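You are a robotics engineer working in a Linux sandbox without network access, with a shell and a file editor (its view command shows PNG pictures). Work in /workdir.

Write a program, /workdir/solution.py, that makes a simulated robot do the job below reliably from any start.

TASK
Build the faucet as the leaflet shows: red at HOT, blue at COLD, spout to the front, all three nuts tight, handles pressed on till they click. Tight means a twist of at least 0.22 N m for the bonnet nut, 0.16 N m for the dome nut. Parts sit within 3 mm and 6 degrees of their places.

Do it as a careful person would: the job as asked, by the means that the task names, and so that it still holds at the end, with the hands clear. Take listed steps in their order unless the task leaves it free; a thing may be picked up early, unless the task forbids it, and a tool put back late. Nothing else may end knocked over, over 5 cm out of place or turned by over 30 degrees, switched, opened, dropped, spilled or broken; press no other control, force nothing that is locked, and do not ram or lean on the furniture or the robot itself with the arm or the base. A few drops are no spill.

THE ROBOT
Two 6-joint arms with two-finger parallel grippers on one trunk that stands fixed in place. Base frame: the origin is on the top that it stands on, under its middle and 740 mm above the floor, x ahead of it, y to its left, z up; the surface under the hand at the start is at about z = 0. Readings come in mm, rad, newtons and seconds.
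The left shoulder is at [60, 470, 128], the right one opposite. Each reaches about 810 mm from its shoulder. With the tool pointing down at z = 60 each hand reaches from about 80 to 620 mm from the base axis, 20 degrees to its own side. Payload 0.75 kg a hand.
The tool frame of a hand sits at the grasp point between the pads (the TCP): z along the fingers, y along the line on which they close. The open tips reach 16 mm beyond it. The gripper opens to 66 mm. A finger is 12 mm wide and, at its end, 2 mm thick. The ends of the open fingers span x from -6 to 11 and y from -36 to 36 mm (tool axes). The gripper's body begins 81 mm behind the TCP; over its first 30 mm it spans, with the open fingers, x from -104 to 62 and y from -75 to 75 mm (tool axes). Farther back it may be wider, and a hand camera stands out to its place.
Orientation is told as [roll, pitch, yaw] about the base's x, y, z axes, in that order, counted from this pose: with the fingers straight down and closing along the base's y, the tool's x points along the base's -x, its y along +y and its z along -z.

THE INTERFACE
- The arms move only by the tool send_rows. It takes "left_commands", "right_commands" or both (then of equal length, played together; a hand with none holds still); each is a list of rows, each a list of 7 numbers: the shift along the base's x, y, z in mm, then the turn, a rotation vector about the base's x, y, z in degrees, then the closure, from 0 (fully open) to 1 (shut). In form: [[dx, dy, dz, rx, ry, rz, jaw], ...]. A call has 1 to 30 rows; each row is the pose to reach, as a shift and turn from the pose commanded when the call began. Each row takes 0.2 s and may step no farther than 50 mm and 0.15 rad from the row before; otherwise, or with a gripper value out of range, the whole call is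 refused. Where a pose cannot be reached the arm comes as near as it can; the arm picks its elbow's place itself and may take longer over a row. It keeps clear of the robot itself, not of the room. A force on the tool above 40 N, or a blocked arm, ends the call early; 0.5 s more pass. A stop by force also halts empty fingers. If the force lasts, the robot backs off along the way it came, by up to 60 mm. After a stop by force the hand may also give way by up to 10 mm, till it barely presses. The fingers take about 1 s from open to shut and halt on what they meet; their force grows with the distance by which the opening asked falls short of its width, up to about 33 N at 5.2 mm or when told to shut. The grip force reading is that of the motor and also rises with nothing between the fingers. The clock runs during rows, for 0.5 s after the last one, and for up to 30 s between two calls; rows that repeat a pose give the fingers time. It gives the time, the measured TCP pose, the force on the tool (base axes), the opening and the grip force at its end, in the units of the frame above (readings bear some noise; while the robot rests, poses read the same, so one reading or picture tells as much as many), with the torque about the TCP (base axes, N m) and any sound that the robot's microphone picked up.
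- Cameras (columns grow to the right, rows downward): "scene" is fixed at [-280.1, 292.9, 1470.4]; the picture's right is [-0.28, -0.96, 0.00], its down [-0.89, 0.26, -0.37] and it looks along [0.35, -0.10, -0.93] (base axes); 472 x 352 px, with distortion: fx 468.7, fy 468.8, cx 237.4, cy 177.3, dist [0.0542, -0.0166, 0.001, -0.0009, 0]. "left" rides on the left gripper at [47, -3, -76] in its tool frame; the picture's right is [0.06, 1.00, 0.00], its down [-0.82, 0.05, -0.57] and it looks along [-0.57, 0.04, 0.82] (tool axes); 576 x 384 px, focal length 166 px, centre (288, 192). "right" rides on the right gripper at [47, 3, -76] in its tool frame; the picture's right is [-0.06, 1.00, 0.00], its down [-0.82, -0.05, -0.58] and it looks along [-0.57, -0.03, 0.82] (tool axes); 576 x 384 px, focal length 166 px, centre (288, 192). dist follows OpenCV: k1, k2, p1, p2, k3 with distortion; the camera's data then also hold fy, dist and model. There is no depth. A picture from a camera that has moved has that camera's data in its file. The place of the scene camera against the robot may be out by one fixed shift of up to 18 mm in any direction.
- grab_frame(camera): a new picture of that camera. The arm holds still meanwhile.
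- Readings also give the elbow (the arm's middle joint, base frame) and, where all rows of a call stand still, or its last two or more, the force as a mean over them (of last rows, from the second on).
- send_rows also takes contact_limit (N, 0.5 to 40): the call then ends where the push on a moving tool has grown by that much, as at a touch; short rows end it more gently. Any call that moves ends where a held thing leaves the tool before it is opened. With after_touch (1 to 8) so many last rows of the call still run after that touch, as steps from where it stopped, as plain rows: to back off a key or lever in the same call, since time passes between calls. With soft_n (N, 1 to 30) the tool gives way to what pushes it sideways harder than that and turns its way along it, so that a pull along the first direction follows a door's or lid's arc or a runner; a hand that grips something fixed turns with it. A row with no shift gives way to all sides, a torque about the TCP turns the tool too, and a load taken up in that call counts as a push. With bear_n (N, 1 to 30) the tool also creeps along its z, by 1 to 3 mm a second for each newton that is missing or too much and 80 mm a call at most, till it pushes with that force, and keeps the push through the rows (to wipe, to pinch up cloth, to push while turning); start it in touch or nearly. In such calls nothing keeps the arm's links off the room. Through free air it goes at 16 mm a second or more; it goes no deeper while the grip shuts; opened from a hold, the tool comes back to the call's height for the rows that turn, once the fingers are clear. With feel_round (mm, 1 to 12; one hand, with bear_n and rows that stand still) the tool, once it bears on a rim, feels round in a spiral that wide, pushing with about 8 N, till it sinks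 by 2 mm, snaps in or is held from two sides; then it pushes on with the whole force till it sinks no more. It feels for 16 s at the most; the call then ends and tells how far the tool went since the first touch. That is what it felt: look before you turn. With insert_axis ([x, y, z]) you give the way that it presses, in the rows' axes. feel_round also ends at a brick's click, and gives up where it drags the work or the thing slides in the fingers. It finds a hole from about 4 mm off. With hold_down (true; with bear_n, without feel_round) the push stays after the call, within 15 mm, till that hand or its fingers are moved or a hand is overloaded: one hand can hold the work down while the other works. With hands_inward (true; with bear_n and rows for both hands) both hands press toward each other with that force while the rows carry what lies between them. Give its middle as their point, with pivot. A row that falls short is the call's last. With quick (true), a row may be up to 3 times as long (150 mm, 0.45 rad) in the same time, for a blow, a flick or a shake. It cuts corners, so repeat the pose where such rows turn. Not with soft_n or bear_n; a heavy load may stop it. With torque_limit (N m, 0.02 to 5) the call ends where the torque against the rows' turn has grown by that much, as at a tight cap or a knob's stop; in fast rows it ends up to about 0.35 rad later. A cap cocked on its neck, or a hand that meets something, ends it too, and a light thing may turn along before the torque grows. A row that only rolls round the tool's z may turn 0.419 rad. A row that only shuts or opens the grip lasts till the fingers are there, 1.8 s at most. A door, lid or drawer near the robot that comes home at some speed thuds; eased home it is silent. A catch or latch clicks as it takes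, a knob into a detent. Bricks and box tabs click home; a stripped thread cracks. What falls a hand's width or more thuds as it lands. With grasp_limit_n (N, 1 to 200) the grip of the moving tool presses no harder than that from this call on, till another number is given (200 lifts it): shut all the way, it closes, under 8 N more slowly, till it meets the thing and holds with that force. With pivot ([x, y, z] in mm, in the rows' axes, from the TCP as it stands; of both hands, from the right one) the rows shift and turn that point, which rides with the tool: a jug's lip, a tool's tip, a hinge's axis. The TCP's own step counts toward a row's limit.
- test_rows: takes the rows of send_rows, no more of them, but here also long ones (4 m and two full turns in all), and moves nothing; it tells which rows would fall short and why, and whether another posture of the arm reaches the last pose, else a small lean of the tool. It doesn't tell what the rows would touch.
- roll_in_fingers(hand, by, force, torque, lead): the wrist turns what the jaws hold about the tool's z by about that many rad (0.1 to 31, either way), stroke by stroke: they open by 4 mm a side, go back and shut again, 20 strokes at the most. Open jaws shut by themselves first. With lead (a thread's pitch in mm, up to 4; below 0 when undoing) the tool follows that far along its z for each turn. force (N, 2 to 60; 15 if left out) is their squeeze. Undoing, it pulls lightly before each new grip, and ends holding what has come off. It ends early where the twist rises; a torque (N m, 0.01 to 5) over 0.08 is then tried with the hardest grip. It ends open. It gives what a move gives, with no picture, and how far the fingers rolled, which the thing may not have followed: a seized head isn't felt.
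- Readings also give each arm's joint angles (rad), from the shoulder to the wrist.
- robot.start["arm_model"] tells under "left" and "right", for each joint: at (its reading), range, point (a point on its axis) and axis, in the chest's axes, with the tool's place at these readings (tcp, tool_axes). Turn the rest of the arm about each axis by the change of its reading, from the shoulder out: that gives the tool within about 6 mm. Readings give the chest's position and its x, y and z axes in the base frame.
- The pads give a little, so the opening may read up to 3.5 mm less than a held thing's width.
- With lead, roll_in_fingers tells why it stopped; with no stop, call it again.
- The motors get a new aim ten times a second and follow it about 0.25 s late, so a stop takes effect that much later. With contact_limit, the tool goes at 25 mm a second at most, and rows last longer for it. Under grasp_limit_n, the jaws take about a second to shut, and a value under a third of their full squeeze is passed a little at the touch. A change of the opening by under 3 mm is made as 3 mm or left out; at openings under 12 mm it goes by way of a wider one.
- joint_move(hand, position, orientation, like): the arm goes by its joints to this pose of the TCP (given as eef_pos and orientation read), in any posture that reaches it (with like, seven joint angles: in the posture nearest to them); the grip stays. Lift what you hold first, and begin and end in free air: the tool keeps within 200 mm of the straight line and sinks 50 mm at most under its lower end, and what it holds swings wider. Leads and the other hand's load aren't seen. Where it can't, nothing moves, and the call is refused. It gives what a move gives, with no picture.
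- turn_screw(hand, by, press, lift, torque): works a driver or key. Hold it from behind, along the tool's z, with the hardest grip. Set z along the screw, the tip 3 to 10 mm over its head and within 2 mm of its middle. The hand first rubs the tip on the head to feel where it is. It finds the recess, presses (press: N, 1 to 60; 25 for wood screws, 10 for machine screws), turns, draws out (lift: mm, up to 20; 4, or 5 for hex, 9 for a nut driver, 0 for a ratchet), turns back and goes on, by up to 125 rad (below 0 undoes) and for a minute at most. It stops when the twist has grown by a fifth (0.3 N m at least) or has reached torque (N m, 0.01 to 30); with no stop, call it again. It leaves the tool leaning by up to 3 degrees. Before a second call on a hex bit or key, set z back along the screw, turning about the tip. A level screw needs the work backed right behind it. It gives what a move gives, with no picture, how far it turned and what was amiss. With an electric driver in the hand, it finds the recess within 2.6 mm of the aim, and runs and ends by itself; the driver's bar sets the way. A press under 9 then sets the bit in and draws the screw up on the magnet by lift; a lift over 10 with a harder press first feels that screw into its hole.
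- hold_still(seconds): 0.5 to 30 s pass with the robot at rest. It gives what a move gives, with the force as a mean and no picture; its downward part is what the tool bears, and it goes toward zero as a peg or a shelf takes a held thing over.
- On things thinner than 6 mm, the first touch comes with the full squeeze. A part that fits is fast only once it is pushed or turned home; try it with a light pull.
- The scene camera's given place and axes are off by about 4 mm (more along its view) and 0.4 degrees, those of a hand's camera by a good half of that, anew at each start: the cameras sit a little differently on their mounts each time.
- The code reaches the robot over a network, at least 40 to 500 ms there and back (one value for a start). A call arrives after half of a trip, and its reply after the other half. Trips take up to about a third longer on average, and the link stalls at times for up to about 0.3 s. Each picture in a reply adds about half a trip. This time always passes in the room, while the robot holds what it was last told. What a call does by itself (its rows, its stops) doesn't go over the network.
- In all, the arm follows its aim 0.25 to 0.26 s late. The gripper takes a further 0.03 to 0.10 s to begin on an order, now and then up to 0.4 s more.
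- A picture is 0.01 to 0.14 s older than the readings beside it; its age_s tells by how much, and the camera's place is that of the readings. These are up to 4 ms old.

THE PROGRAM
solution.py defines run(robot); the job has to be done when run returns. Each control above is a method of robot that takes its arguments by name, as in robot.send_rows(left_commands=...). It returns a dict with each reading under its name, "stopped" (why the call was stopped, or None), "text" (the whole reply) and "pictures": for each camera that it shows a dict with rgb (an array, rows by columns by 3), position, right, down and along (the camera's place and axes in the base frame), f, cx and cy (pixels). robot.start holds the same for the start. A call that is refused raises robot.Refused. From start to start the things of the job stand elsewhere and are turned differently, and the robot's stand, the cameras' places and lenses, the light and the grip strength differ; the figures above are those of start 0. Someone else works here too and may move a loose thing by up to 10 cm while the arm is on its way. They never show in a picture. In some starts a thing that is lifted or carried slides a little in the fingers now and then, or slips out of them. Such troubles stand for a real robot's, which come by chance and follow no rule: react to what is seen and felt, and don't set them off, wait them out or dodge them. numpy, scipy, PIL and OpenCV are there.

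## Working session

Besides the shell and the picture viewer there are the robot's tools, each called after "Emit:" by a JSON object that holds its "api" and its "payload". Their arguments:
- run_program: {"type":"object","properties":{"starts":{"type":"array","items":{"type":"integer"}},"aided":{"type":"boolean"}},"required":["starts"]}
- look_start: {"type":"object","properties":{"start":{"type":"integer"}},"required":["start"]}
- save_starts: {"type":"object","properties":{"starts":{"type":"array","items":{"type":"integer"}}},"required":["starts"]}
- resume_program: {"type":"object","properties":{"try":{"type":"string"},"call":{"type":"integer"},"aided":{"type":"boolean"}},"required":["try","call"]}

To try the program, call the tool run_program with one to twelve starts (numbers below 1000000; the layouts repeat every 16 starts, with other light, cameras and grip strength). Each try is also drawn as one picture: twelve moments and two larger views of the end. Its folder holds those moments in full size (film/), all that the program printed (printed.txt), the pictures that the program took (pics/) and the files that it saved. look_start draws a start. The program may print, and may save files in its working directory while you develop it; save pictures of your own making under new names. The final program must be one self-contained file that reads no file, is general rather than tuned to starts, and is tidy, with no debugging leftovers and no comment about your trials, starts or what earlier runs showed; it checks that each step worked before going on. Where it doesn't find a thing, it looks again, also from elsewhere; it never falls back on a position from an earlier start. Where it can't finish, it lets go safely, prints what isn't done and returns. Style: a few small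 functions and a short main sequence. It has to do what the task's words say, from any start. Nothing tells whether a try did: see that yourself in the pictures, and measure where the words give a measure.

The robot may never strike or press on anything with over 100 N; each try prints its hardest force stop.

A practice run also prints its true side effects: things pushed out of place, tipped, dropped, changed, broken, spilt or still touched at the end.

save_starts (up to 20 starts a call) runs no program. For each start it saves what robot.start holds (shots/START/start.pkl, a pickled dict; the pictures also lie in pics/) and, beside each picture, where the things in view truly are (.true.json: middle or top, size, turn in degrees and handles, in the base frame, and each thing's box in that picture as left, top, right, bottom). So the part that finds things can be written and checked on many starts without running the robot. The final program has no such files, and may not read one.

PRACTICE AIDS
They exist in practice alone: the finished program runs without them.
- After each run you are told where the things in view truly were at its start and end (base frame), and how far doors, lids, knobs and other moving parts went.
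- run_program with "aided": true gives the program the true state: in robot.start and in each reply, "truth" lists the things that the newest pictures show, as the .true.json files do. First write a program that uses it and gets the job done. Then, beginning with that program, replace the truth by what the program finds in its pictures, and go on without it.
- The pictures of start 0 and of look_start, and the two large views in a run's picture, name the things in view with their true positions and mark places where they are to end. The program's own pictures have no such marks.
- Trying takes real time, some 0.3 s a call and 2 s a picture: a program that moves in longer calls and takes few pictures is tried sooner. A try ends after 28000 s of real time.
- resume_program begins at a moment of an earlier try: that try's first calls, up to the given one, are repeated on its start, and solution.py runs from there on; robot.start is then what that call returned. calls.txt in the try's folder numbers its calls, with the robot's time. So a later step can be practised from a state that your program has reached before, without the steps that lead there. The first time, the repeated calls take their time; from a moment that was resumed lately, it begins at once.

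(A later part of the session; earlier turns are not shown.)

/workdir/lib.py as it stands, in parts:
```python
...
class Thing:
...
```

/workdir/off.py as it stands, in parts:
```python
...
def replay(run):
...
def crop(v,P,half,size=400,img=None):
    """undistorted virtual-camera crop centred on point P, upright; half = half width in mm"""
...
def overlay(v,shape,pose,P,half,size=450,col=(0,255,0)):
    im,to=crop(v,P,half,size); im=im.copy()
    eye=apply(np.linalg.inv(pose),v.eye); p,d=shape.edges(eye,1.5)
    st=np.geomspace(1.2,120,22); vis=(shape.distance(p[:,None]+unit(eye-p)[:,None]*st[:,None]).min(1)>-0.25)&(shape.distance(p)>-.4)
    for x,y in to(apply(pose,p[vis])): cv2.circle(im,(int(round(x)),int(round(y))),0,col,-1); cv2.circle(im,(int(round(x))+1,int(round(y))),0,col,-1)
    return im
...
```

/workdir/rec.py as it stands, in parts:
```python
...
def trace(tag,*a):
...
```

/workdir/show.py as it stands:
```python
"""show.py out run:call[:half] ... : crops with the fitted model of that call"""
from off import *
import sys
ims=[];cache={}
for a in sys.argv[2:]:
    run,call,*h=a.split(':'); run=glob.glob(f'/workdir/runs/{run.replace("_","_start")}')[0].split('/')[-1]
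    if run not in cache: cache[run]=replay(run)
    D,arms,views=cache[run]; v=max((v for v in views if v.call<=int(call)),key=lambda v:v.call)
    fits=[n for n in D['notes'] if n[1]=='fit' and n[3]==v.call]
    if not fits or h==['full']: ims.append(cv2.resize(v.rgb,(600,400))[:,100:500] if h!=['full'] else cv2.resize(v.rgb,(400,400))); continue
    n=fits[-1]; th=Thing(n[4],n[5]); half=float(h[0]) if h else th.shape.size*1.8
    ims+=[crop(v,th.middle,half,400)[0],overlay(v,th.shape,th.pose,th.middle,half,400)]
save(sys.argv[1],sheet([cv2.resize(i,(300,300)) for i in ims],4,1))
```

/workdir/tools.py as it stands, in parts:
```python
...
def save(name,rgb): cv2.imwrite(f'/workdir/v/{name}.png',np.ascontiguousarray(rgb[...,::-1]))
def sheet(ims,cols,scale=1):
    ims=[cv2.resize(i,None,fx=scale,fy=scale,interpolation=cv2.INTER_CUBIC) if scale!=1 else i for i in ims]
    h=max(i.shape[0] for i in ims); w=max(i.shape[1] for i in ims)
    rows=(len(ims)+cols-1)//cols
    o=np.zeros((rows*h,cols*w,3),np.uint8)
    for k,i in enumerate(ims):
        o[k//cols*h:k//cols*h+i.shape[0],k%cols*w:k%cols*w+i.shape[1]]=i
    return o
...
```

```bash
cd /workdir && for s in 320 322 326 330 331 335; do echo == $s; grep -E "TWIST|inspect: (spout|hot h)|twist failed|mishap" runs/033_start$s/trace.txt | sed -E 's/\[[^]]*\] tilt [0-9]+ yaw/yaw/; s/true-seen \[[^]]*\]//; s/inspect: //; s/foot ([0-9]+) tilt [0-9]+ yaw/T z\1/' | tr '\n' ';' | sed 's/;#[0-9]* TWIST:/\n TWIST/g'; echo; done; grep -n -B22 -A25 "out of reach" runs/033_start331/trace.txt | cut -c1-190
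```

```text
== 320
#194 TWIST: spout -12.899728135058922;#196 spout yaw -1.0 score 0.77/0.99  T z63 90;#206 spout yaw -13.5 score 0.78/0.96  T z64 78;#206 TWISTED: spout;#208 spout yaw -12.6 score 0.78/0.98  T z64 78;#218 spout yaw -12.6 score 0.78/0.98  T z65 78;#227 spout yaw -1.1 score 0.78/0.98  T z63 90
 TWIST hot handle 12.068930902433198;#410 hot handle yaw 0.0 score 0.83/0.87  T z93 -180;#422 hot handle yaw 13.0 score 0.83/0.88  T z93 -167;#422 TWISTED: hot handle;#424 hot handle yaw 12.8 score 0.85/0.86  T z93 -167;#433 hot handle yaw 1.0 score 0.82/0.86  T z93 -178
 TWIST spout 22.690883542293026;#446 spout yaw -1.2 score 0.77/0.99  T z63 90;#455 spout yaw 15.5 score 0.72/0.96  T z64 106;#465 spout yaw 20.5 score 0.69/0.96  T z63 112;#465 TWISTED: spout;#467 spout yaw 20.9 score 0.76/0.97  T z63 112;#477 spout yaw 3.8 score 0.75/0.97  T z63 95;#487 spout yaw -0.8 score 0.76/0.98  T z63 90;
== 322
#149 TWIST: spout -9.309594467530498;#151 spout yaw -85.6 score 0.79/0.99  T z75 5;#162 spout yaw -93.4 score 0.79/0.99  T z75 -3;#162 TWISTED: spout;#164 spout yaw -93.5 score 0.80/0.99  T z75 -3;#183 spout yaw -87.3 score 0.76/0.96  T z64 2;#192 spout yaw -84.0 score 0.76/0.95  T z63 5
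 TWIST hot handle -11.246394915333331;#384 hot handle yaw -82.7 score 0.84/0.84  T z93 96;#393 hot handle yaw -96.0 score 0.82/0.86  T z93 83;#393 TWISTED: hot handle;#395 hot handle yaw -96.2 score 0.81/0.86  T z93 83;#404 hot handle yaw -84.2 score 0.83/0.87  T z93 95
 TWIST spout 14.91985372047312;#416 spout yaw -83.4 score 0.73/0.98  T z63 5;#425 spout yaw -68.8 score 0.72/0.97  T z64 20;#425 TWISTED: spout;#427 spout yaw -68.9 score 0.71/0.97  T z64 20;#436 spout yaw -85.4 score 0.75/0.95  T z63 5;
== 326
#194 TWIST: spout -21.681536521661325;#196 spout yaw -12.7 score 0.70/0.98  T z63 78;#208 spout yaw -30.7 score 0.74/0.94  T z63 59;#208 TWISTED: spout;#210 spout yaw -30.7 score 0.73/0.96  T z63 59;#224 spout yaw -31.1 score 0.72/0.95  T z64 58;#235 spout yaw -15.0 score 0.74/0.96  T z63 75;#245 spout yaw -13.2 score 0.74/0.96  T z63 77
 TWIST hot handle 13.311075769031845;#508 hot handle yaw -11.6 score 0.78/0.73  T z93 79;#517 hot handle yaw 1.9 score 0.74/0.71  T z93 92;#517 TWISTED: hot handle;#519 hot handle yaw 1.9 score 0.76/0.73  T z93 92;#528 hot handle yaw -10.7 score 0.78/0.74  T z93 79
 TWIST spout -19.955256975012425;#545 spout yaw -12.3 score 0.73/0.96  T z63 78;#556 spout yaw -30.2 score 0.71/0.92  T z63 60;#556 TWISTED: spout;#558 spout yaw -29.8 score 0.73/0.92  T z63 60;#568 spout yaw -13.1 score 0.73/0.97  T z63 77;
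== 330
#155 TWIST: spout -15.644196677381945;#157 spout yaw 86.0 score 0.71/0.97  T z63 176;#166 spout yaw 69.9 score 0.73/0.99  T z64 160;#166 TWISTED: spout;#168 spout yaw 69.1 score 0.73/0.99  T z64 160;#181 spout yaw 70.7 score 0.70/0.95  T z64 160;#191 spout yaw 86.3 score 0.72/0.97  T z63 176;#218 mishap: dome nut it is no longer where it was
 TWIST hot handle 15.972980686975964;#385 hot handle yaw 85.7 score 0.81/0.89  T z93 86;#394 hot handle yaw 101.2 score 0.82/0.89  T z93 101;#394 TWISTED: hot handle;#396 hot handle yaw 101.4 score 0.82/0.89  T z93 101;#405 hot handle yaw 85.8 score 0.81/0.89  T z93 86
 TWIST spout 22.347019106656106;#418 spout yaw 86.2 score 0.68/0.95  T z63 176;#428 spout yaw 103.1 score 0.73/0.91  T z63 -167;#437 spout yaw 107.4 score 0.73/0.90  T z63 -163;#437 TWISTED: spout;#439 spout yaw 106.2 score 0.69/0.99  T z63 -163;#448 spout yaw 89.4 score 0.70/0.91  T z63 179;#457 spout yaw 86.3 score 0.70/0.96  T z63 176;
== 331
#144 TWIST: spout 19.637447976394903;#146 spout yaw 177.9 score 0.75/0.99  T z74 -92;#156 spout yaw -165.2 score 0.75/0.97  T z64 -75;#156 TWISTED: spout;#158 spout yaw -165.9 score 0.78/0.97  T z64 -75;#173 spout yaw -167.3 score 0.78/0.99  T z64 -76;#182 spout yaw 177.9 score 0.75/0.99  T z63 -91;#187 mishap: dome nut it is no longer where it was;#246 mishap: dome nut the pose is out of reach
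 TWIST hot handle -19.213068025609395;#379 hot handle yaw 177.4 score 0.79/0.90  T z93 -91;#388 hot handle yaw 159.9 score 0.82/0.89  T z93 -109;#388 TWISTED: hot handle;#390 hot handle yaw 160.2 score 0.80/0.91  T z93 -109;#399 hot handle yaw 176.4 score 0.81/0.91  T z93 -92
 TWIST spout 10.415248726033894;#413 spout yaw 178.4 score 0.71/0.98  T z63 -91;#422 spout yaw -170.9 score 0.72/0.99  T z64 -81;#422 TWISTED: spout;#424 spout yaw -172.4 score 0.68/0.96  T z64 -81;#435 spout yaw 177.9 score 0.73/0.99  T z63 -92;
== 335
#198 TWIST: spout 12.78301024163849;#200 spout yaw 90.2 score 0.77/0.95  T z74 180;#209 spout yaw 102.6 score 0.76/0.92  T z65 -168;#209 TWISTED: spout;#211 spout yaw 101.9 score 0.75/0.96  T z65 -168;#225 spout yaw 100.5 score 0.74/0.98  T z64 -169;#234 spout yaw 91.4 score 0.73/0.96  T z63 -179
 TWIST hot handle -15.780597004756661;#415 hot handle yaw 92.4 score 0.81/0.88  T z93 92;#424 hot handle yaw 76.1 score 0.79/0.87  T z93 76;#424 TWISTED: hot handle;#426 hot handle yaw 76.0 score 0.79/0.87  T z93 76;#435 hot handle yaw 90.8 score 0.82/0.89  T z93 91
 TWIST spout -14.896342466352507;#450 spout yaw 91.3 score 0.72/0.94  T z63 -179;#459 spout yaw 75.6 score 0.73/0.99  T z63 165;#459 TWISTED: spout;#461 spout yaw 74.9 score 0.66/0.99  T z63 165;#470 spout yaw 89.7 score 0.68/0.99  T z63 -180;
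125-#216 loose: dome nut [178.9 -22.5  -0.5] tilt 0 yaw 0.0 score 0.72/0.86 true-seen [-4.9  2.5  0.6] foot 0 tilt 0 yaw -113
126-#219 closed in: [179.  -22.   20.2] miss [0.  0.5 0.2] F [ 0.6 -1.8  3.1] Tz -0.04 q6 0.24 gap 62.7
127-#220 shut: [179.1 -21.3  18.9] miss [ 0.1  1.2 -1.1] F [-0.1  3.   3.6] Tz -0.06 q6 0.23 gap 37.4
128-#222 held: dome nut [179.4 -23.8  28.7] tilt 0 yaw -0.1 score 0.74/0.96 hand [-2.  -0.1 23.3] true-seen [-4.3  3.8  4.4] foot 33 tilt 0 yaw -113
129-#224 base: base [390.3 206.6   0. ] tilt 0 yaw -92.1 score 0.75/0.85 true-seen [ -8.3   5.4 -19.5] foot 0 tilt 0 yaw -91
130-#224 held: dome nut [392.2 205.7 142.2] tilt 12 yaw 72.7 score 0.71/0.90 hand [-3.5 -0.1 19.6] true-seen [-6.9  4.7  1.2] foot 142 tilt 1 yaw -36
131-#224 offset: [ 1.9 -0.8 28.6]
132-#230 base: base [390.  206.6   0.2] tilt 0 yaw -92.1 score 0.76/0.85 true-seen [ -8.    5.4 -19.7] foot 0 tilt 0 yaw -91
133-#230 held: dome nut [392.2 205.5 132.8] tilt 18 yaw 72.6 score 0.84/0.90 hand [-4.9 -0.2 16.8] true-seen [-5.1  4.6 -1.2] foot 125 tilt 13 yaw -36
134-#230 offset: [ 2.2 -1.1 19.1]
135-#235 base: base [389.4 207.5  -0.8] tilt 0 yaw -92.1 score 0.83/0.83 true-seen [ -7.4   4.5 -18.7] foot 0 tilt 0 yaw -91
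136-#235 held: dome nut [389.7 206.4 129.9] tilt 0 yaw 72.6 score 0.72/0.92 hand [-6.  -0.1 16.5] true-seen [-6.7  4.6 -0.8] foot 121 tilt 20 yaw -35
137-#235 offset: [ 0.3 -1.1 17.2]
138-#239 base: base [389.9 207.2  -1. ] tilt 0 yaw -92.1 score 0.84/0.85 true-seen [ -7.9   4.8 -18.5] foot 0 tilt 0 yaw -91
139-#239 held: dome nut [388.6 207.2 127.8] tilt 0 yaw 72.7 score 0.80/0.94 hand [-7.2  0.  18.1] true-seen [-6.6  4.8  1.3] foot 122 tilt 18 yaw -34
140-#239 offset: [-1.3  0.1 15.3]
141-#240 lower: [391.5 206.3 145.8] miss [-1.3  0.   1.6] F [ 4.5 -3.2  9.1] Tz -0.02 q6 -0.33 gap 36.7
142-#241 lower: [391.1 206.4 143.6] miss [-1.7  0.1  2.4] F [ 2.9 -2.6 11.7] Tz -0.08 q6 -0.33 gap 36.7
143-#242 lower: [390.6 206.1 141.9] miss [-2.2 -0.2  3.6] F [ 0.7 -1.3 11.4] Tz -0.05 q6 -0.33 gap 36.7
144-#243 base: base [389.8 207.2  -0.6] tilt 0 yaw -92.1 score 0.85/0.82 true-seen [ -7.8   4.8 -18.9] foot 0 tilt 0 yaw -91
145-#243 held: dome nut [387.3 207.1 124.7] tilt 0 yaw 72.7 score 0.79/0.97 hand [-7.  -0.  16.4] true-seen [-7.3  4.9  1.5] foot 126 tilt 0 yaw -31
146-#243 offset: [-2.5 -0.1 11.8]
147:#246 mishap: dome nut the pose is out of reach
148-#248 base: base [389.8 206.3  -0.2] tilt 0 yaw -92.1 score 0.74/0.86 true-seen [ -7.8   5.7 -19.3] foot 0 tilt 0 yaw -91
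149-#248 inspect: dome nut [390.2 206.3 121.2] tilt 0 yaw 177.9 score 0.76/0.99 true-seen [-8.3  5.8  2. ] foot 123 tilt 0 yaw -31
150-#251 base: base [389.4 206.4  -0. ] tilt 0 yaw -92.1 score 0.82/0.90 true-seen [ -7.4   5.6 -19.5] foot 0 tilt 0 yaw -91
151-#255 stroke grip: [390.4 206.1 140.4] miss [ 1.  -0.3  0.5] F [ 1.5 -1.2  0.2] Tz 0.00 q6 -2.85 gap 37.4
152-#257 stroke: [390.1 206.7 139.9] miss [0.7 0.3 0. ] F [-0.5  1.   0.4] Tz 0.02 q6 2.84 gap 37.2 5.69
153-#262 base: base [389.5 206.3  -0.1] tilt 0 yaw -92.1 score 0.81/0.88 true-seen [ -7.5   5.7 -19.4] foot 0 tilt 0 yaw -91
154-#265 stroke grip: [390.3 206.2 137.9] miss [ 0.8 -0.1 -0.5] F [-9.  7.  0.] Tz 0.05 q6 -2.85 gap 37.6
155-#267 stroke: [390.1 206.4 136.4] miss [ 0.6  0.1 -2. ] F [ 4.1 -2.1 -3.1] Tz 0.06 q6 2.85 gap 37.6 11.39
156-#272 base: base [389.4 206.2  -0.1] tilt 0 yaw -92.1 score 0.80/0.88 true-seen [ -7.4   5.8 -19.4] foot 0 tilt 0 yaw -91
157-#274 stroke grip: [390.3 206.5 136.4] miss [ 0.9  0.3 -0.7] F [-1.3  1.4  1.7] Tz 0.04 q6 -2.85 gap 37.6
158-#276 stroke: [390.  206.5 135.1] miss [ 0.5  0.3 -1.9] F [ 5.8 -2.6 -5.3] Tz 0.04 q6 2.84 gap 37.6 17.08
159-#281 base: base [389.6 206.1  -0. ] tilt 0 yaw -92.1 score 0.80/0.88 true-seen [ -7.6   5.9 -19.5] foot 0 tilt 0 yaw -91
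160-#283 stroke grip: [390.  206.6 135.7] miss [ 0.4  0.5 -0.1] F [-4.4  5.  -0.4] Tz 0.04 q6 -2.85 gap 37.6
161-#285 stroke: [390.  206.5 134.3] miss [ 0.4  0.4 -1.5] F [ 1.  -1.1 -5.8] Tz 0.06 q6 2.85 gap 37.6 22.78
162-#290 base: base [389.4 205.9  -0.1] tilt 0 yaw -92.1 score 0.79/0.88 true-seen [ -7.4   6.1 -19.4] foot 0 tilt 0 yaw -91
163-#292 stroke grip: [389.9 206.8 135.2] miss [0.5 0.9 0.3] F [-5.2  4.5 -0.1] Tz 0.00 q6 -2.85 gap 37.4
164-#295 stroke: [389.7 206.7 134. ] miss [ 0.2  0.8 -0.9] F [-0.6  1.3 -2.8] Tz 0.04 q6 2.84 gap 37.4 28.48
165-#300 base: base [389.5 206.1  -0.3] tilt 0 yaw -92.1 score 0.81/0.88 true-seen [ -7.5   5.9 -19.2] foot 0 tilt 0 yaw -91
166-#304 stroke grip: [390.3 205.9 134. ] miss [ 0.8 -0.2 -0.7] F [-5.8  2.7 -0.3] Tz 0.02 q6 -2.85 gap 36.7
167-#308 stroke: [389.6 206.5 132.6] miss [ 0.1  0.4 -2. ] F [ 5.2 -3.4 -2. ] Tz 0.06 q6 2.85 gap 36.7 34.18
168-#313 base: base [389.5 206.1  -0.2] tilt 0 yaw -92.1 score 0.80/0.89 true-seen [ -7.5   5.9 -19.3] foot 0 tilt 0 yaw -91
169-#315 stroke grip: [389.8 207.4 135.9] miss [0.3 1.3 1.1] F [-5.8  4.7  0.3] Tz 0.00 q6 -2.85 gap 36.7
170-#318  !! stopped in row 29 (left hand): the torque grew by the amount asked; the commanded pose is now the measured one
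171-#319 wind: [389.5 206.2 134.6] miss [-0.1  0.1 -0.2] F [ 9.9 -6.9  2.3] Tz -0.01 q6 1.51 gap 36.7
172-#320 wind: [389.5 206.2 134.6] miss [-0.1  0.1 -0.2] F [ 7.7 -5.7 -0.7] Tz 0.13 q6 1.51 gap 36.7
```

```bash
cd /workdir && sed -n 105,127p runs/033_start331/trace.txt | cut -c1-190; ./py show.py a 033_331:222 033_331:224 033_331:230 033_331:235 033_331:239 033_331:243
```

```text
#177 drag: [282.2 208.6 131.3] miss [-0.1 -0.9  0.1] F [ 4.1 -6.4 -0.8] Tz 0.06 q6 -0.84 gap 16.7
#182 base: base [390.  206.5   0.3] tilt 0 yaw -92.1 score 0.74/0.91 true-seen [ -8.    5.5 -19.8] foot 0 tilt 0 yaw -91
#182 inspect: spout [390.  206.9  69.9] tilt 1 yaw 177.9 score 0.75/0.99 true-seen [-7.7  3.2 -0.1] foot 63 tilt 2 yaw -91

#182 move: dome nut right cost 7.0 at [ 479.3 -107.6   20.5] to [180. -20.  -0.] tilts 0 0 cpu 123
#186 loose: dome nut [ 476.6 -111.1   -0.1] tilt 0 yaw 0.0 score 0.12/0.02 true-seen [ 43.5 -76.9   0.2] foot 0 tilt 0 yaw -73
#187 mishap: dome nut it is no longer where it was
#191 found: dome nut [ 522.2 -193.7    0.1] tilt 0 0.79/0.88 true-seen [-2.2  5.7  0.1] foot 0 tilt 0 yaw -73 cpu 124

#191 move: dome nut right cost 6.8 at [ 522.2 -193.7   20.6] to [180. -20.  -0.] tilts 0 0 cpu 133
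#193 loose: dome nut [ 522.4 -194.5   -0.4] tilt 0 yaw 0.0 score 0.73/0.86 true-seen [-2.4  6.5  0.5] foot 0 tilt 0 yaw -73
#195 loose: dome nut [ 522.6 -194.5   -0.6] tilt 0 yaw 0.0 score 0.71/0.88 true-seen [-2.6  6.5  0.7] foot 0 tilt 0 yaw -73
#199 closed in: [ 522.7 -194.6   20.7] miss [ 0.1 -0.   0.8] F [2.1 0.6 2.6] Tz 0.03 q6 0.80 gap 62.9
#200 shut: [ 521.1 -193.8   18.1] miss [-1.5  0.8 -1.8] F [-5.4 -2.8  1.9] Tz 0.02 q6 0.80 gap 37.6
#202 held: dome nut [ 524.4 -197.3   26.9] tilt 1 yaw -0.2 score 0.70/0.98 hand [-2.5 -0.  22.5] true-seen [-3.5  7.3  5.2] foot 31 tilt 1 yaw -73
#204 held: dome nut [177.5 -21.5  37.7] tilt 1 yaw -45.3 score 0.70/0.99 hand [-2.2 -0.1 23.1] true-seen [-4.5  3.4  4.5] foot 42 tilt 1 yaw -113
#208 set down: [179.1 -18.8  21.7] miss [ 0.1 -0.8  0.5] F [0.3 1.1 1.3] Tz -0.03 q6 2.37 gap 37.4

#211 move: dome nut left cost 5.1 at [180.1 -20.9  20.5] to [390.  206.5 113.8] tilts 0 0 cpu 135
#214 loose: dome nut [179.1 -22.7  -0.3] tilt 0 yaw 0.0 score 0.79/0.87 true-seen [-5.1  2.7  0.4] foot 0 tilt 0 yaw -113
#216 loose: dome nut [178.9 -22.5  -0.5] tilt 0 yaw 0.0 score 0.72/0.86 true-seen [-4.9  2.5  0.6] foot 0 tilt 0 yaw -113
#219 closed in: [179.  -22.   20.2] miss [0.  0.5 0.2] F [ 0.6 -1.8  3.1] Tz -0.04 q6 0.24 gap 62.7
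#220 shut: [179.1 -21.3  18.9] miss [ 0.1  1.2 -1.1] F [-0.1  3.   3.6] Tz -0.06 q6 0.23 gap 37.4
```

View /workdir/v/a.png

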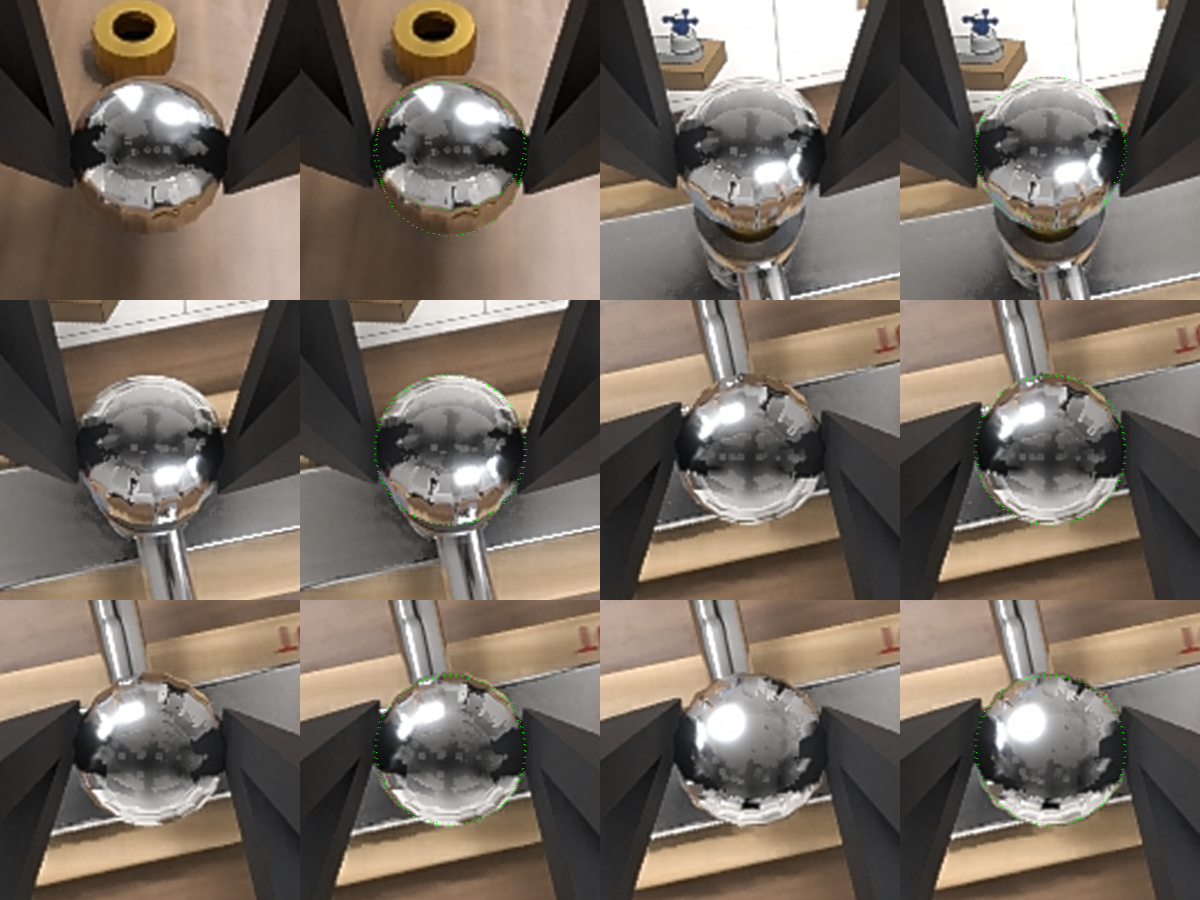

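```bash
cd /workdir && cat > /tmp/ht.py <<'EOF'
import re,glob,collections,numpy as np
S=collections.defaultdict(list)
for f in sorted(glob.glob('/workdir/runs/0[23]*/trace.txt')):
    run=f.split('/')[-2]
    if int(run[:3])<24: continue
    for l in open(f):
        m=re.match(r'#(\d+) held: ([a-z ]+) \[.*?\] tilt (\d+) yaw \S+ score (\S+)/(\S+) hand \[(.*?)\] true-seen \[(.*?)\] foot (\S+) tilt (\d+)',l)
        if m and m[2]!='spout':
            S[m[2].replace('hot ','').replace('cold ','')].append((run,int(m[1]),int(m[3]),int(m[9]),float(m[4]),np.array(m[7].split(),float)))
for n,L in S.items():
    L=[x for x in L if x[2]<60 and x[3]<60 and np.linalg.norm(x[5])<25]
    fp=[x for x in L if x[2]-x[3]>6]; fn=[x for x in L if x[3]-x[2]>6]; tp=[x for x in L if x[3]>6 and abs(x[2]-x[3])<=6]
    print(n,len(L),'false',len(fp),'missed',len(fn),'right',len(tp),'dz sd %.1f'%np.std([x[5][2] for x in L]),'mean %.1f'%np.mean([x[5][2] for x in L]))
    for t,Q in (('  F',fp),('  M',fn),('  T',tp)): print(t,*['%s:%d %d/%d'%(x[0].replace('start',''),x[1],x[2],x[3]) for x in Q[:22]],sep='; ')
EOF
./py /tmp/ht.py
```

```text
cartridge 728 false 0 missed 0 right 0 dz sd 2.2 mean 2.3
  F
  M
  T
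bonnet nut 694 false 1 missed 0 right 7 dz sd 1.4 mean 1.1
  F; 026_159:194 15/0
  M
  T; 025_127:144 17/16; 025_127:146 17/17; 025_127:160 1/7; 025_127:162 6/7; 026_159:202 13/15; 029_224:132 13/16; 029_224:134 14/16
bell cover 637 false 0 missed 0 right 6 dz sd 1.2 mean -0.3
  F
  M
  T; 025_127:344 8/9; 026_159:345 8/7; 027_168:421 13/12; 027_174:607 9/11; 029_194:314 7/7; 030_262:324 7/8
bearing ring 343 false 3 missed 1 right 1 dz sd 1.1 mean 0.4
  F; 026_131:339 17/0; 026_133:374 7/0; 027_163:556 16/0
  M; 029_194:399 1/13
  T; 027_168:510 11/11
dome nut 528 false 46 missed 86 right 9 dz sd 2.5 mean 2.4
  F; 024_81:494 16/0; 024_82:422 16/0; 025_103:515 17/0; 025_103:517 17/1; 025_105:507 18/1; 025_107:496 18/0; 025_107:498 17/1; 025_111:539 16/1; 025_127:524 18/1; 025_98:480 21/1; 026_131:445 21/0; 026_133:483 19/0; 026_134:474 17/0; 026_136:563 19/0; 026_140:459 20/1; 026_141:517 20/0; 026_150:463 17/1; 027_163:664 20/0; 027_165:673 16/1; 027_165:706 14/0; 027_166:797 18/1; 027_167:866 18/9
  M; 024_81:496 0/12; 024_81:501 0/12; 024_81:503 1/12; 024_82:424 1/15; 024_86:520 0/8; 024_89:467 0/12; 024_89:472 0/12; 024_95:540 0/7; 024_95:543 0/7; 024_95:552 0/7; 025_103:510 0/7; 025_103:513 0/7; 025_103:519 0/17; 025_105:510 6/19; 025_105:516 1/25; 025_105:519 0/25; 025_107:503 0/16; 025_107:509 0/16; 025_110:586 0/7; 025_111:542 1/15; 025_111:545 0/16; 025_111:548 0/16
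  T; 024_89:461 4/8; 025_105:525 15/21; 025_105:527 15/21; 025_105:536 5/10; 027_167:890 14/15; 027_167:946 8/7; 029_194:514 13/10; 030_265:479 1/7; 033_331:230 18/13
handle 837 false 0 missed 9 right 11 dz sd 1.7 mean -0.7
  F
  M; 028_176:111 0/34; 028_176:113 0/34; 028_183:124 6/13; 028_186:89 6/17; 028_186:92 2/11; 030_272:677 0/8; 030_272:683 0/8; 030_272:689 1/8; 030_272:696 1/8
  T; 024_90:625 9/7; 027_165:1091 43/43; 027_165:1093 13/14; 027_168:1032 56/58; 028_177:404 13/16; 028_183:121 1/7; 028_183:127 1/7; 028_183:130 9/10; 028_183:132 2/8; 028_186:385 13/10; 030_272:674 41/42
```

```bash
cd /workdir && cat runs/031_start305/printed.txt; cat > /tmp/ht2.py <<'EOF'
import re,glob,sys,numpy as np
name=sys.argv[1]
for f in sorted(glob.glob('/workdir/runs/03*/trace.txt')):
    run=f.split('/')[-2]; out=[]
    for l in open(f):
        if ' move: '+name in l: out.append('|')
        if out and ' move: ' in l and name not in l: out.append('#')
        m=re.match(r'#(\d+) held: '+name+r' \[.*?\] tilt (\d+) yaw \S+ score (\S+)/(\S+) hand \[(.*?)\] true-seen \[(.*?)\] foot (\S+) tilt (\d+)',l)
        if m:
            h=np.array(m[5].split(),float); d=np.array(m[6].split(),float); out.append('%.0f,%.0f(%.0f)%s'%(h[0],h[2],d[2],'' if int(m[2])<4 and int(m[8])<4 else '!%s/%s'%(m[2],m[8])))
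        if out and out[-1]!='#' and '#' not in out and ' rock:' in l: out.append('R')
    print(run[9:],*[o for o in out if o!='#'])
EOF
./py /tmp/ht2.py 'dome nut'; ./py /tmp/ht2.py 'bonnet nut' | head -8
```

```text
Mishap with the bonnet nut: the move was refused: row 1 steps farther than a row can; nothing moved
The faucet is built.
256 | -6,24(4) -6,24(2) | -1,22(1) -1,20(-0)!4/0 -1,20(-2)!1/4 -1,19(-1)
258 | -2,22(2) -3,23(5) | -2,25(5) -5,25(7)!15/0 -5,26(7)!5/15 -4,26(6)!0/20
260 | -2,20(1) -3,21(4) | -0,18(-1) 0,18(-2) -0,19(-2) 0,18(-2)
262 | -5,19(1)!17/1 -6,19(3)!1/15 | -2,20(0) -2,22(3) -2,21(3) -3,20(3)!14/0
265 | | 4,24(3) 3,27(1) | 0,22(0) 0,21(3) 0,21(3) 0,21(2) 1,20(3)!1/7
270 | -4,25(3) -6,29(7) | -0,24(4) 0,20(1)!6/1 0,20(0)!0/6 1,24(4)
271 | -4,19(1)!17/1 -4,19(3)!1/16 -5,19(3)!0/16 -5,19(3)!0/16 -5,19(3)!0/16 -5,19(3)!0/17
272 | -5,23(6) -5,22(5) | -1,22(2) -1,23(3) -1,23(3) -1,23(3)
278 | -6,21(3)!16/1 -7,27(8)!0/15 | -2,23(2) -3,23(4)!7/2 -2,23(4)!0/8 -1,22(3)
287 | -3,20(-1) -6,19(3)!18/1 -6,19(3)!0/18 -6,19(3)!0/18 -6,19(2)!0/18 -6,18(2)!0/14
288 | -5,23(4) -6,26(6) | -2,24(4) -2,25(4) -2,25(4) -2,25(4)
303 | -9,20(0)!18/1 -10,21(3)!1/17 -10,21(3)!0/17 -10,21(4)!0/17 -10,21(3)!0/17
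320 | 5,22(0) 5,21(-1) | 0,27(3) 0,26(4) 0,26(4) -0,26(3)
322 | -2,18(-2) -1,20(2)!14/0 | -1,27(6) -1,27(5) -1,26(4) -1,27(4)
326 | -3,20(1)!7/1 -2,25(5)!1/5 | -0,24(3) -0,23(4)!6/1 0,22(2)!0/6 0,22(2)!0/6 0,22(3)!0/6 1,21(1)
330 | -1,26(6)!5/1 -6,25(5)!16/4 | | 0,26(4) -0,26(4) -0,26(5) 3,24(3)!10/0
331 | | -2,22(5) -2,23(4) | -2,23(4) -4,20(1)!12/1 -5,17(-1)!18/13 -6,16(-1)!0/20 -7,18(1)!0/18 -7,16(2)
335 | -2,18(-0) -3,19(3) -3,20(2) R -4,20(3)
256 | 0,22(-1) 0,22(-0) 1,21(-2) 0,21(-1) | 0,22(0) 0,22(-0) | -0,19(-0) -1,20(-0) -1,20(1) -1,19(0)
258 | 0,20(2) 0,20(4) 0,20(4) 0,20(4) | 3,26(4) 2,29(0) 1,30(2) 2,29(1) 2,29(1)
260 | -2,19(0) -2,18(0) -2,18(0) -3,17(-1) | 1,21(2) 1,21(2) 1,21(2) R 1,20(1)
262 | 0,22(-1) -1,23(1) -1,23(0) -1,23(0) -1,24(1) -1,23(0) | 0,22(1) 1,20(-1) | -0,21(-2) -1,22(0) -1,21(0) -0,21(-0)
265 | 1,20(-2) 0,21(1) 1,20(0) 1,20(-0) | 3,22(-3) 3,22(-0) 3,22(0) R 3,22(0)
270 | -3,22(2) -3,22(1) -4,22(1) -4,22(1) | -2,23(1) -2,22(1) | | 1,24(1) 0,25(0) 1,24(-0) 0,25(-0) 0,24(-0)
271 | -1,23(2) -1,23(1) -1,24(3) -0,24(2) -1,24(2) | 1,22(-1) 0,24(3) 0,23(2) 0,23(3) 1,22(1) R 2,21(1)
272 | -1,20(-0) -1,21(0) -1,21(1) -2,20(-1) | | -1,19(2) -2,20(2) | -0,21(0) -0,21(1) -0,20(1) -0,20(1) 0,20(0) -0,20(1)
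```

```bash
cd /workdir && grep -h -E "(inspect|loose): dome" runs/030_start256/trace.txt runs/030_start271/trace.txt runs/030_start260/trace.txt | cut -c1-150; cat > /tmp/dm.py <<'EOF'
from off import *
ims=[]
for run in ('030_start256','030_start271','030_start260'):
    D,arms,views=replay(run); byc={v.call:v for v in views}
    F=[n for n in D['notes'] if n[1]=='fit' and n[4]=='dome nut']
    for n in ([n for n in F if n[2]=='inspect'][-1],[n for n in F if n[2]=='held'][0]):
        th=Thing(n[4],n[5]); v=byc[n[3]]
        ims+=[crop(v,th.middle,28,340)[0],overlay(v,th.shape,th.pose,th.middle,28,340)]
save('a',sheet(ims,4,1))
print([t for t in v.truth if 'dome' in t['name']])
EOF
./py /tmp/dm.py; cat src/c1_shapes.py
```

```text
#498 loose: dome nut [531.1 -38.3  -0.2] tilt 0 yaw 0.0 score 0.77/0.85 true-seen [2.9 2.3 0.4] foot 0 tilt 0 yaw -76
#500 loose: dome nut [531.2 -38.1  -0.7] tilt 0 yaw 0.0 score 0.80/0.84 true-seen [2.9 2.1 0.8] foot 0 tilt 0 yaw -76
#522 loose: dome nut [239.5   0.4  -0.3] tilt 0 yaw 0.0 score 0.58/0.83 true-seen [-0.5  0.6  0.4] foot 0 tilt 0 yaw -45
#524 loose: dome nut [237.8   0.6   0. ] tilt 0 yaw 0.0 score 0.71/0.85 true-seen [1.2 0.4 0.1] foot 0 tilt 0 yaw -45
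#546 inspect: dome nut [116.2 201.9 118.7] tilt 1 yaw -0.5 score 0.78/0.99 true-seen [ 0.9 -1.   4.4] foot 123 tilt 0 yaw 135
#617 inspect: dome nut [116.6 203.1 115.1] tilt 1 yaw -0.6 score 0.80/0.96 true-seen [-0.6 -1.2  0. ] foot 115 tilt 0 yaw -14
#643 inspect: dome nut [116.1 202.7 111.8] tilt 0 yaw -0.6 score 0.73/0.96 true-seen [-0.1 -0.7  2.4] foot 114 tilt 0 yaw 86
#600 loose: dome nut [ 548.4 -135.6   -0.2] tilt 0 yaw 0.0 score 0.78/0.92 true-seen [1.6 0.6 0.3] foot 0 tilt 0 yaw -61
#602 loose: dome nut [ 548.7 -136.2   -0.2] tilt 0 yaw 0.0 score 0.76/0.90 true-seen [1.3 1.2 0.3] foot 0 tilt 0 yaw -61
#634 inspect: dome nut [222.7  54.  116.3] tilt 0 yaw 93.1 score 0.78/0.99 true-seen [-0.8  0.1  6.8] foot 123 tilt 0 yaw -41
#695 inspect: dome nut [221.7  54.4 113.4] tilt 0 yaw 93.1 score 0.67/0.99 true-seen [ 0.3 -0.4  2.7] foot 116 tilt 0 yaw 117
#728 inspect: dome nut [222.   54.3 111.3] tilt 0 yaw 93.1 score 0.72/0.99 true-seen [0.  0.7 2.8] foot 114 tilt 0 yaw -41
#474 loose: dome nut [ 489.3 -140.    -0.4] tilt 0 yaw 0.0 score 0.72/0.92 true-seen [-1.3 -1.   0.6] foot 0 tilt 0 yaw -117
#476 loose: dome nut [ 490.3 -140.8   -1.1] tilt 0 yaw 0.0 score 0.72/0.91 true-seen [-2.3 -0.2  1.2] foot 0 tilt 0 yaw -117
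#499 loose: dome nut [137.9 -36.9  -0.1] tilt 0 yaw 0.0 score 0.66/0.84 true-seen [ 0.2 -1.1  0.2] foot 0 tilt 0 yaw 170
#501 loose: dome nut [138.5 -38.3  -0.3] tilt 0 yaw 0.0 score 0.61/0.82 true-seen [-0.5  0.3  0.4] foot 0 tilt 0 yaw 170
#525 inspect: dome nut [325.8 150.  121.3] tilt 0 yaw 174.7 score 0.77/0.99 true-seen [ 1.1 -2.   1.8] foot 123 tilt 0 yaw 166
#612 inspect: dome nut [326.2 150.  113.3] tilt 0 yaw 174.7 score 0.67/0.99 true-seen [-0.3 -1.   0.8] foot 114 tilt 0 yaw 117
[{'name': 'dome nut', 'centre': [487.0, -142.0, 41.0], 'size': [39.0, 39.0, 22.0], 'yaw': -115.0, 'tilt': 1, 'foot_top_z': [30.0, 53.0]}]
# ------------------------------------------------------------------ shapes

class Lathe:
    """A solid of revolution. The profile lists (radius, height, paint of the next face) anticlockwise."""

    def __init__(self, profile, pose=None):
        self.pose = np.eye(4) if pose is None else pose
        self.back = np.linalg.inv(self.pose)
        self.corners = np.array([p[:2] for p in profile], float)
        self.paints = np.array([p[2] for p in profile])
        self.sides = np.roll(self.corners, -1, axis=0) - self.corners
        self.normals = unit(self.sides[:, ::-1] * [1, -1])
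        self.real = self.corners[:, 0] + self.corners[:, 0] + self.sides[:, 0] > 0
        self.low = self.corners[:, 1].min() - 8
        self.field = self.distance_field()

    def distance_field(self):
        width, height = (4 * (self.corners.max(0) - [0, self.low] + 8)).astype(int)
        solid = np.zeros((height, width), np.uint8)
        cv2.fillPoly(solid, [np.round(4 * (self.corners - [0, self.low])).astype(np.int32)], 1)
        inside, outside = (cv2.distanceTransform(m, cv2.DIST_L2, cv2.DIST_MASK_PRECISE) for m in (solid, 1 - solid))
        return (outside - np.maximum(inside - 1, 0)) / 4

    def distance(self, points):
        p = apply(self.back, points)
        r, z = 4 * np.hypot(p[..., 0], p[..., 1]), 4 * (p[..., 2] - self.low)
        row, column = np.clip(z, 0, len(self.field) - 1), np.minimum(r, self.field.shape[1] - 1)
        return self.field[(row + 0.5).astype(int), (column + 0.5).astype(int)] + np.hypot(r - column, z - row) / 4

    def edges(self, eye, step):
        """Points and directions of the rims and outlines that show from the eye."""
        eye = apply(self.back, eye)
        points, directions = [], []
        for k, (r, z) in enumerate(self.corners):
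            before, after = self.normals[k - 1], self.normals[k]
            if r > 0:
                out = circle(max(int(6.3 * r / step), 8))
                sight = np.column_stack([out @ eye - r, np.full(len(out), eye[2] - z)])
                sharp = before @ after < 0.75 or self.paints[k - 1] != self.paints[k]
                keep = ((sight @ before > 0) != (sight @ after > 0)) | (sharp & (sight @ after > 0))
                points.append(r * out[keep] + z * UP)
                directions.append(np.cross(UP, out[keep]))
            cosine = (after[0] * r - after[1] * (eye[2] - z)) / max(after[0] * np.hypot(*eye[:2]), 1e-6)
            if self.real[k] and after[0] > 0.05 and abs(cosine) < 1:
                along = self.corners[k] + np.outer(midpoints(np.linalg.norm(self.sides[k]), step), self.sides[k])
                for sign in (-1, 1):
                    out = turn_z(heading(eye) + sign * np.arccos(cosine))[:, 0]
                    points.append(along @ [out, UP])
                    directions.append(np.tile(unit(self.sides[k] @ [out, UP]), (len(along), 1)))
        return apply(self.pose, np.concatenate(points)), np.concatenate(directions) @ self.pose[:3, :3].T

    def skin(self, step):
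        """Points spread over the surface, with their normals and paints."""
        rows = []
        for corner, side, normal, paint in zip(*(a[self.real] for a in (self.corners, self.sides, self.normals, self.paints))):
            for r, z in corner + np.outer(midpoints(np.linalg.norm(side), step), side):
                out = circle(max(int(6.3 * r / step), 3))
                rows.append(np.column_stack([r * out + z * UP, normal[0] * out + normal[1] * UP, np.full(len(out), paint)]))
        rows = np.concatenate(rows)
        return apply(self.pose, rows[:, :3]), rows[:, 3:6] @ self.pose[:3, :3].T, rows[:, 6].astype(int)


class Slab:
    """An upright block, with its ends rounded by the given radius."""

    def __init__(self, centre, size, paint=OTHER, radius=0.0):
        self.centre, self.half, self.paint, self.radius = np.array(centre, float), np.array(size) / 2, paint, radius

    def distance(self, points):
        d = np.abs(points - self.centre) - self.half + [self.radius, self.radius, 0]
        flat = np.linalg.norm(np.maximum(d[..., :2], 0), axis=-1) + np.minimum(d[..., :2].max(-1), 0) - self.radius
        return np.hypot(np.maximum(flat, 0), np.maximum(d[..., 2], 0)) + np.minimum(np.maximum(flat, d[..., 2]), 0)

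    def outline(self, step):
        points, normals = [], []
        for k in range(4):
            axes = turn_z(k * np.pi / 2)
            a, b = np.abs(self.half @ axes)[:2] - self.radius
            for t in midpoints(2 * b, step) if b else []:
                points.append(axes @ [a + self.radius, b * (2 * t - 1), 0])
                normals.append(axes[:, 0])
            for t in midpoints(1.57 * self.radius, step) if self.radius else []:
                normals.append(axes @ turn_z(t * np.pi / 2)[:, 0])
                points.append(axes @ [a, b, 0] + self.radius * normals[-1])
        return np.array(points) + self.centre, np.array(normals)

    def edges(self, eye, step):
        points, normals = self.outline(3 * step)
        lift = self.half[2] * UP
        return np.concatenate([points + lift, points - lift]), np.tile(np.cross(UP, normals), (2, 1))

    def skin(self, step):
        x, y = np.meshgrid(*((2 * midpoints(2 * h, 3 * step) - 1) * h for h in self.half[:2]))
        top = self.centre + np.column_stack([x.ravel(), y.ravel(), np.full(x.size, self.half[2])])
        top = top[self.distance(top) < 0.1]
        return top, np.tile(UP, (len(top), 1)), np.full(len(top), self.paint)


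class Shape:
    """Solids joined into one rigid thing."""

    def __init__(self, *solids):
        self.solids = solids
        points, normals, paints = (np.concatenate(a) for a in zip(*(solid.skin(2.5) for solid in solids)))
        outer = self.distance(points + 0.6 * normals) > 0.2
        self.points, self.normals, self.paints = points[outer], normals[outer], paints[outer]
        self.middle = (points.min(0) + points.max(0)) / 2
        self.size = np.linalg.norm(points - self.middle, axis=1).max()

    def distance(self, points):
        return np.min([solid.distance(points) for solid in self.solids], axis=0)

    def edges(self, eye, step):
        return (np.concatenate(a) for a in zip(*(solid.edges(eye, step) for solid in self.solids)))


def circle(count):
    angles = (np.arange(count) + 0.5) * 2 * np.pi / count
    return np.column_stack([np.cos(angles), np.sin(angles), np.zeros(count)])


def midpoints(length, step):
    count = max(round(length / step), 1)
    return (np.arange(count) + 0.5) / count


def rod(start, end, radius, paint):
    start, end = np.array(start, float), np.array(end, float)
    length = np.linalg.norm(end - start)
    profile = [(0, 0, paint), (radius, 0, paint), (radius, length, paint), (0, length, paint)]
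    return Lathe(profile, frame(start, swivel(UP, end - start)))


def swivel(a, b):
    """The shortest turn from one direction to another."""
    return Rotation.align_vectors([b], [a])[0].as_matrix()
```

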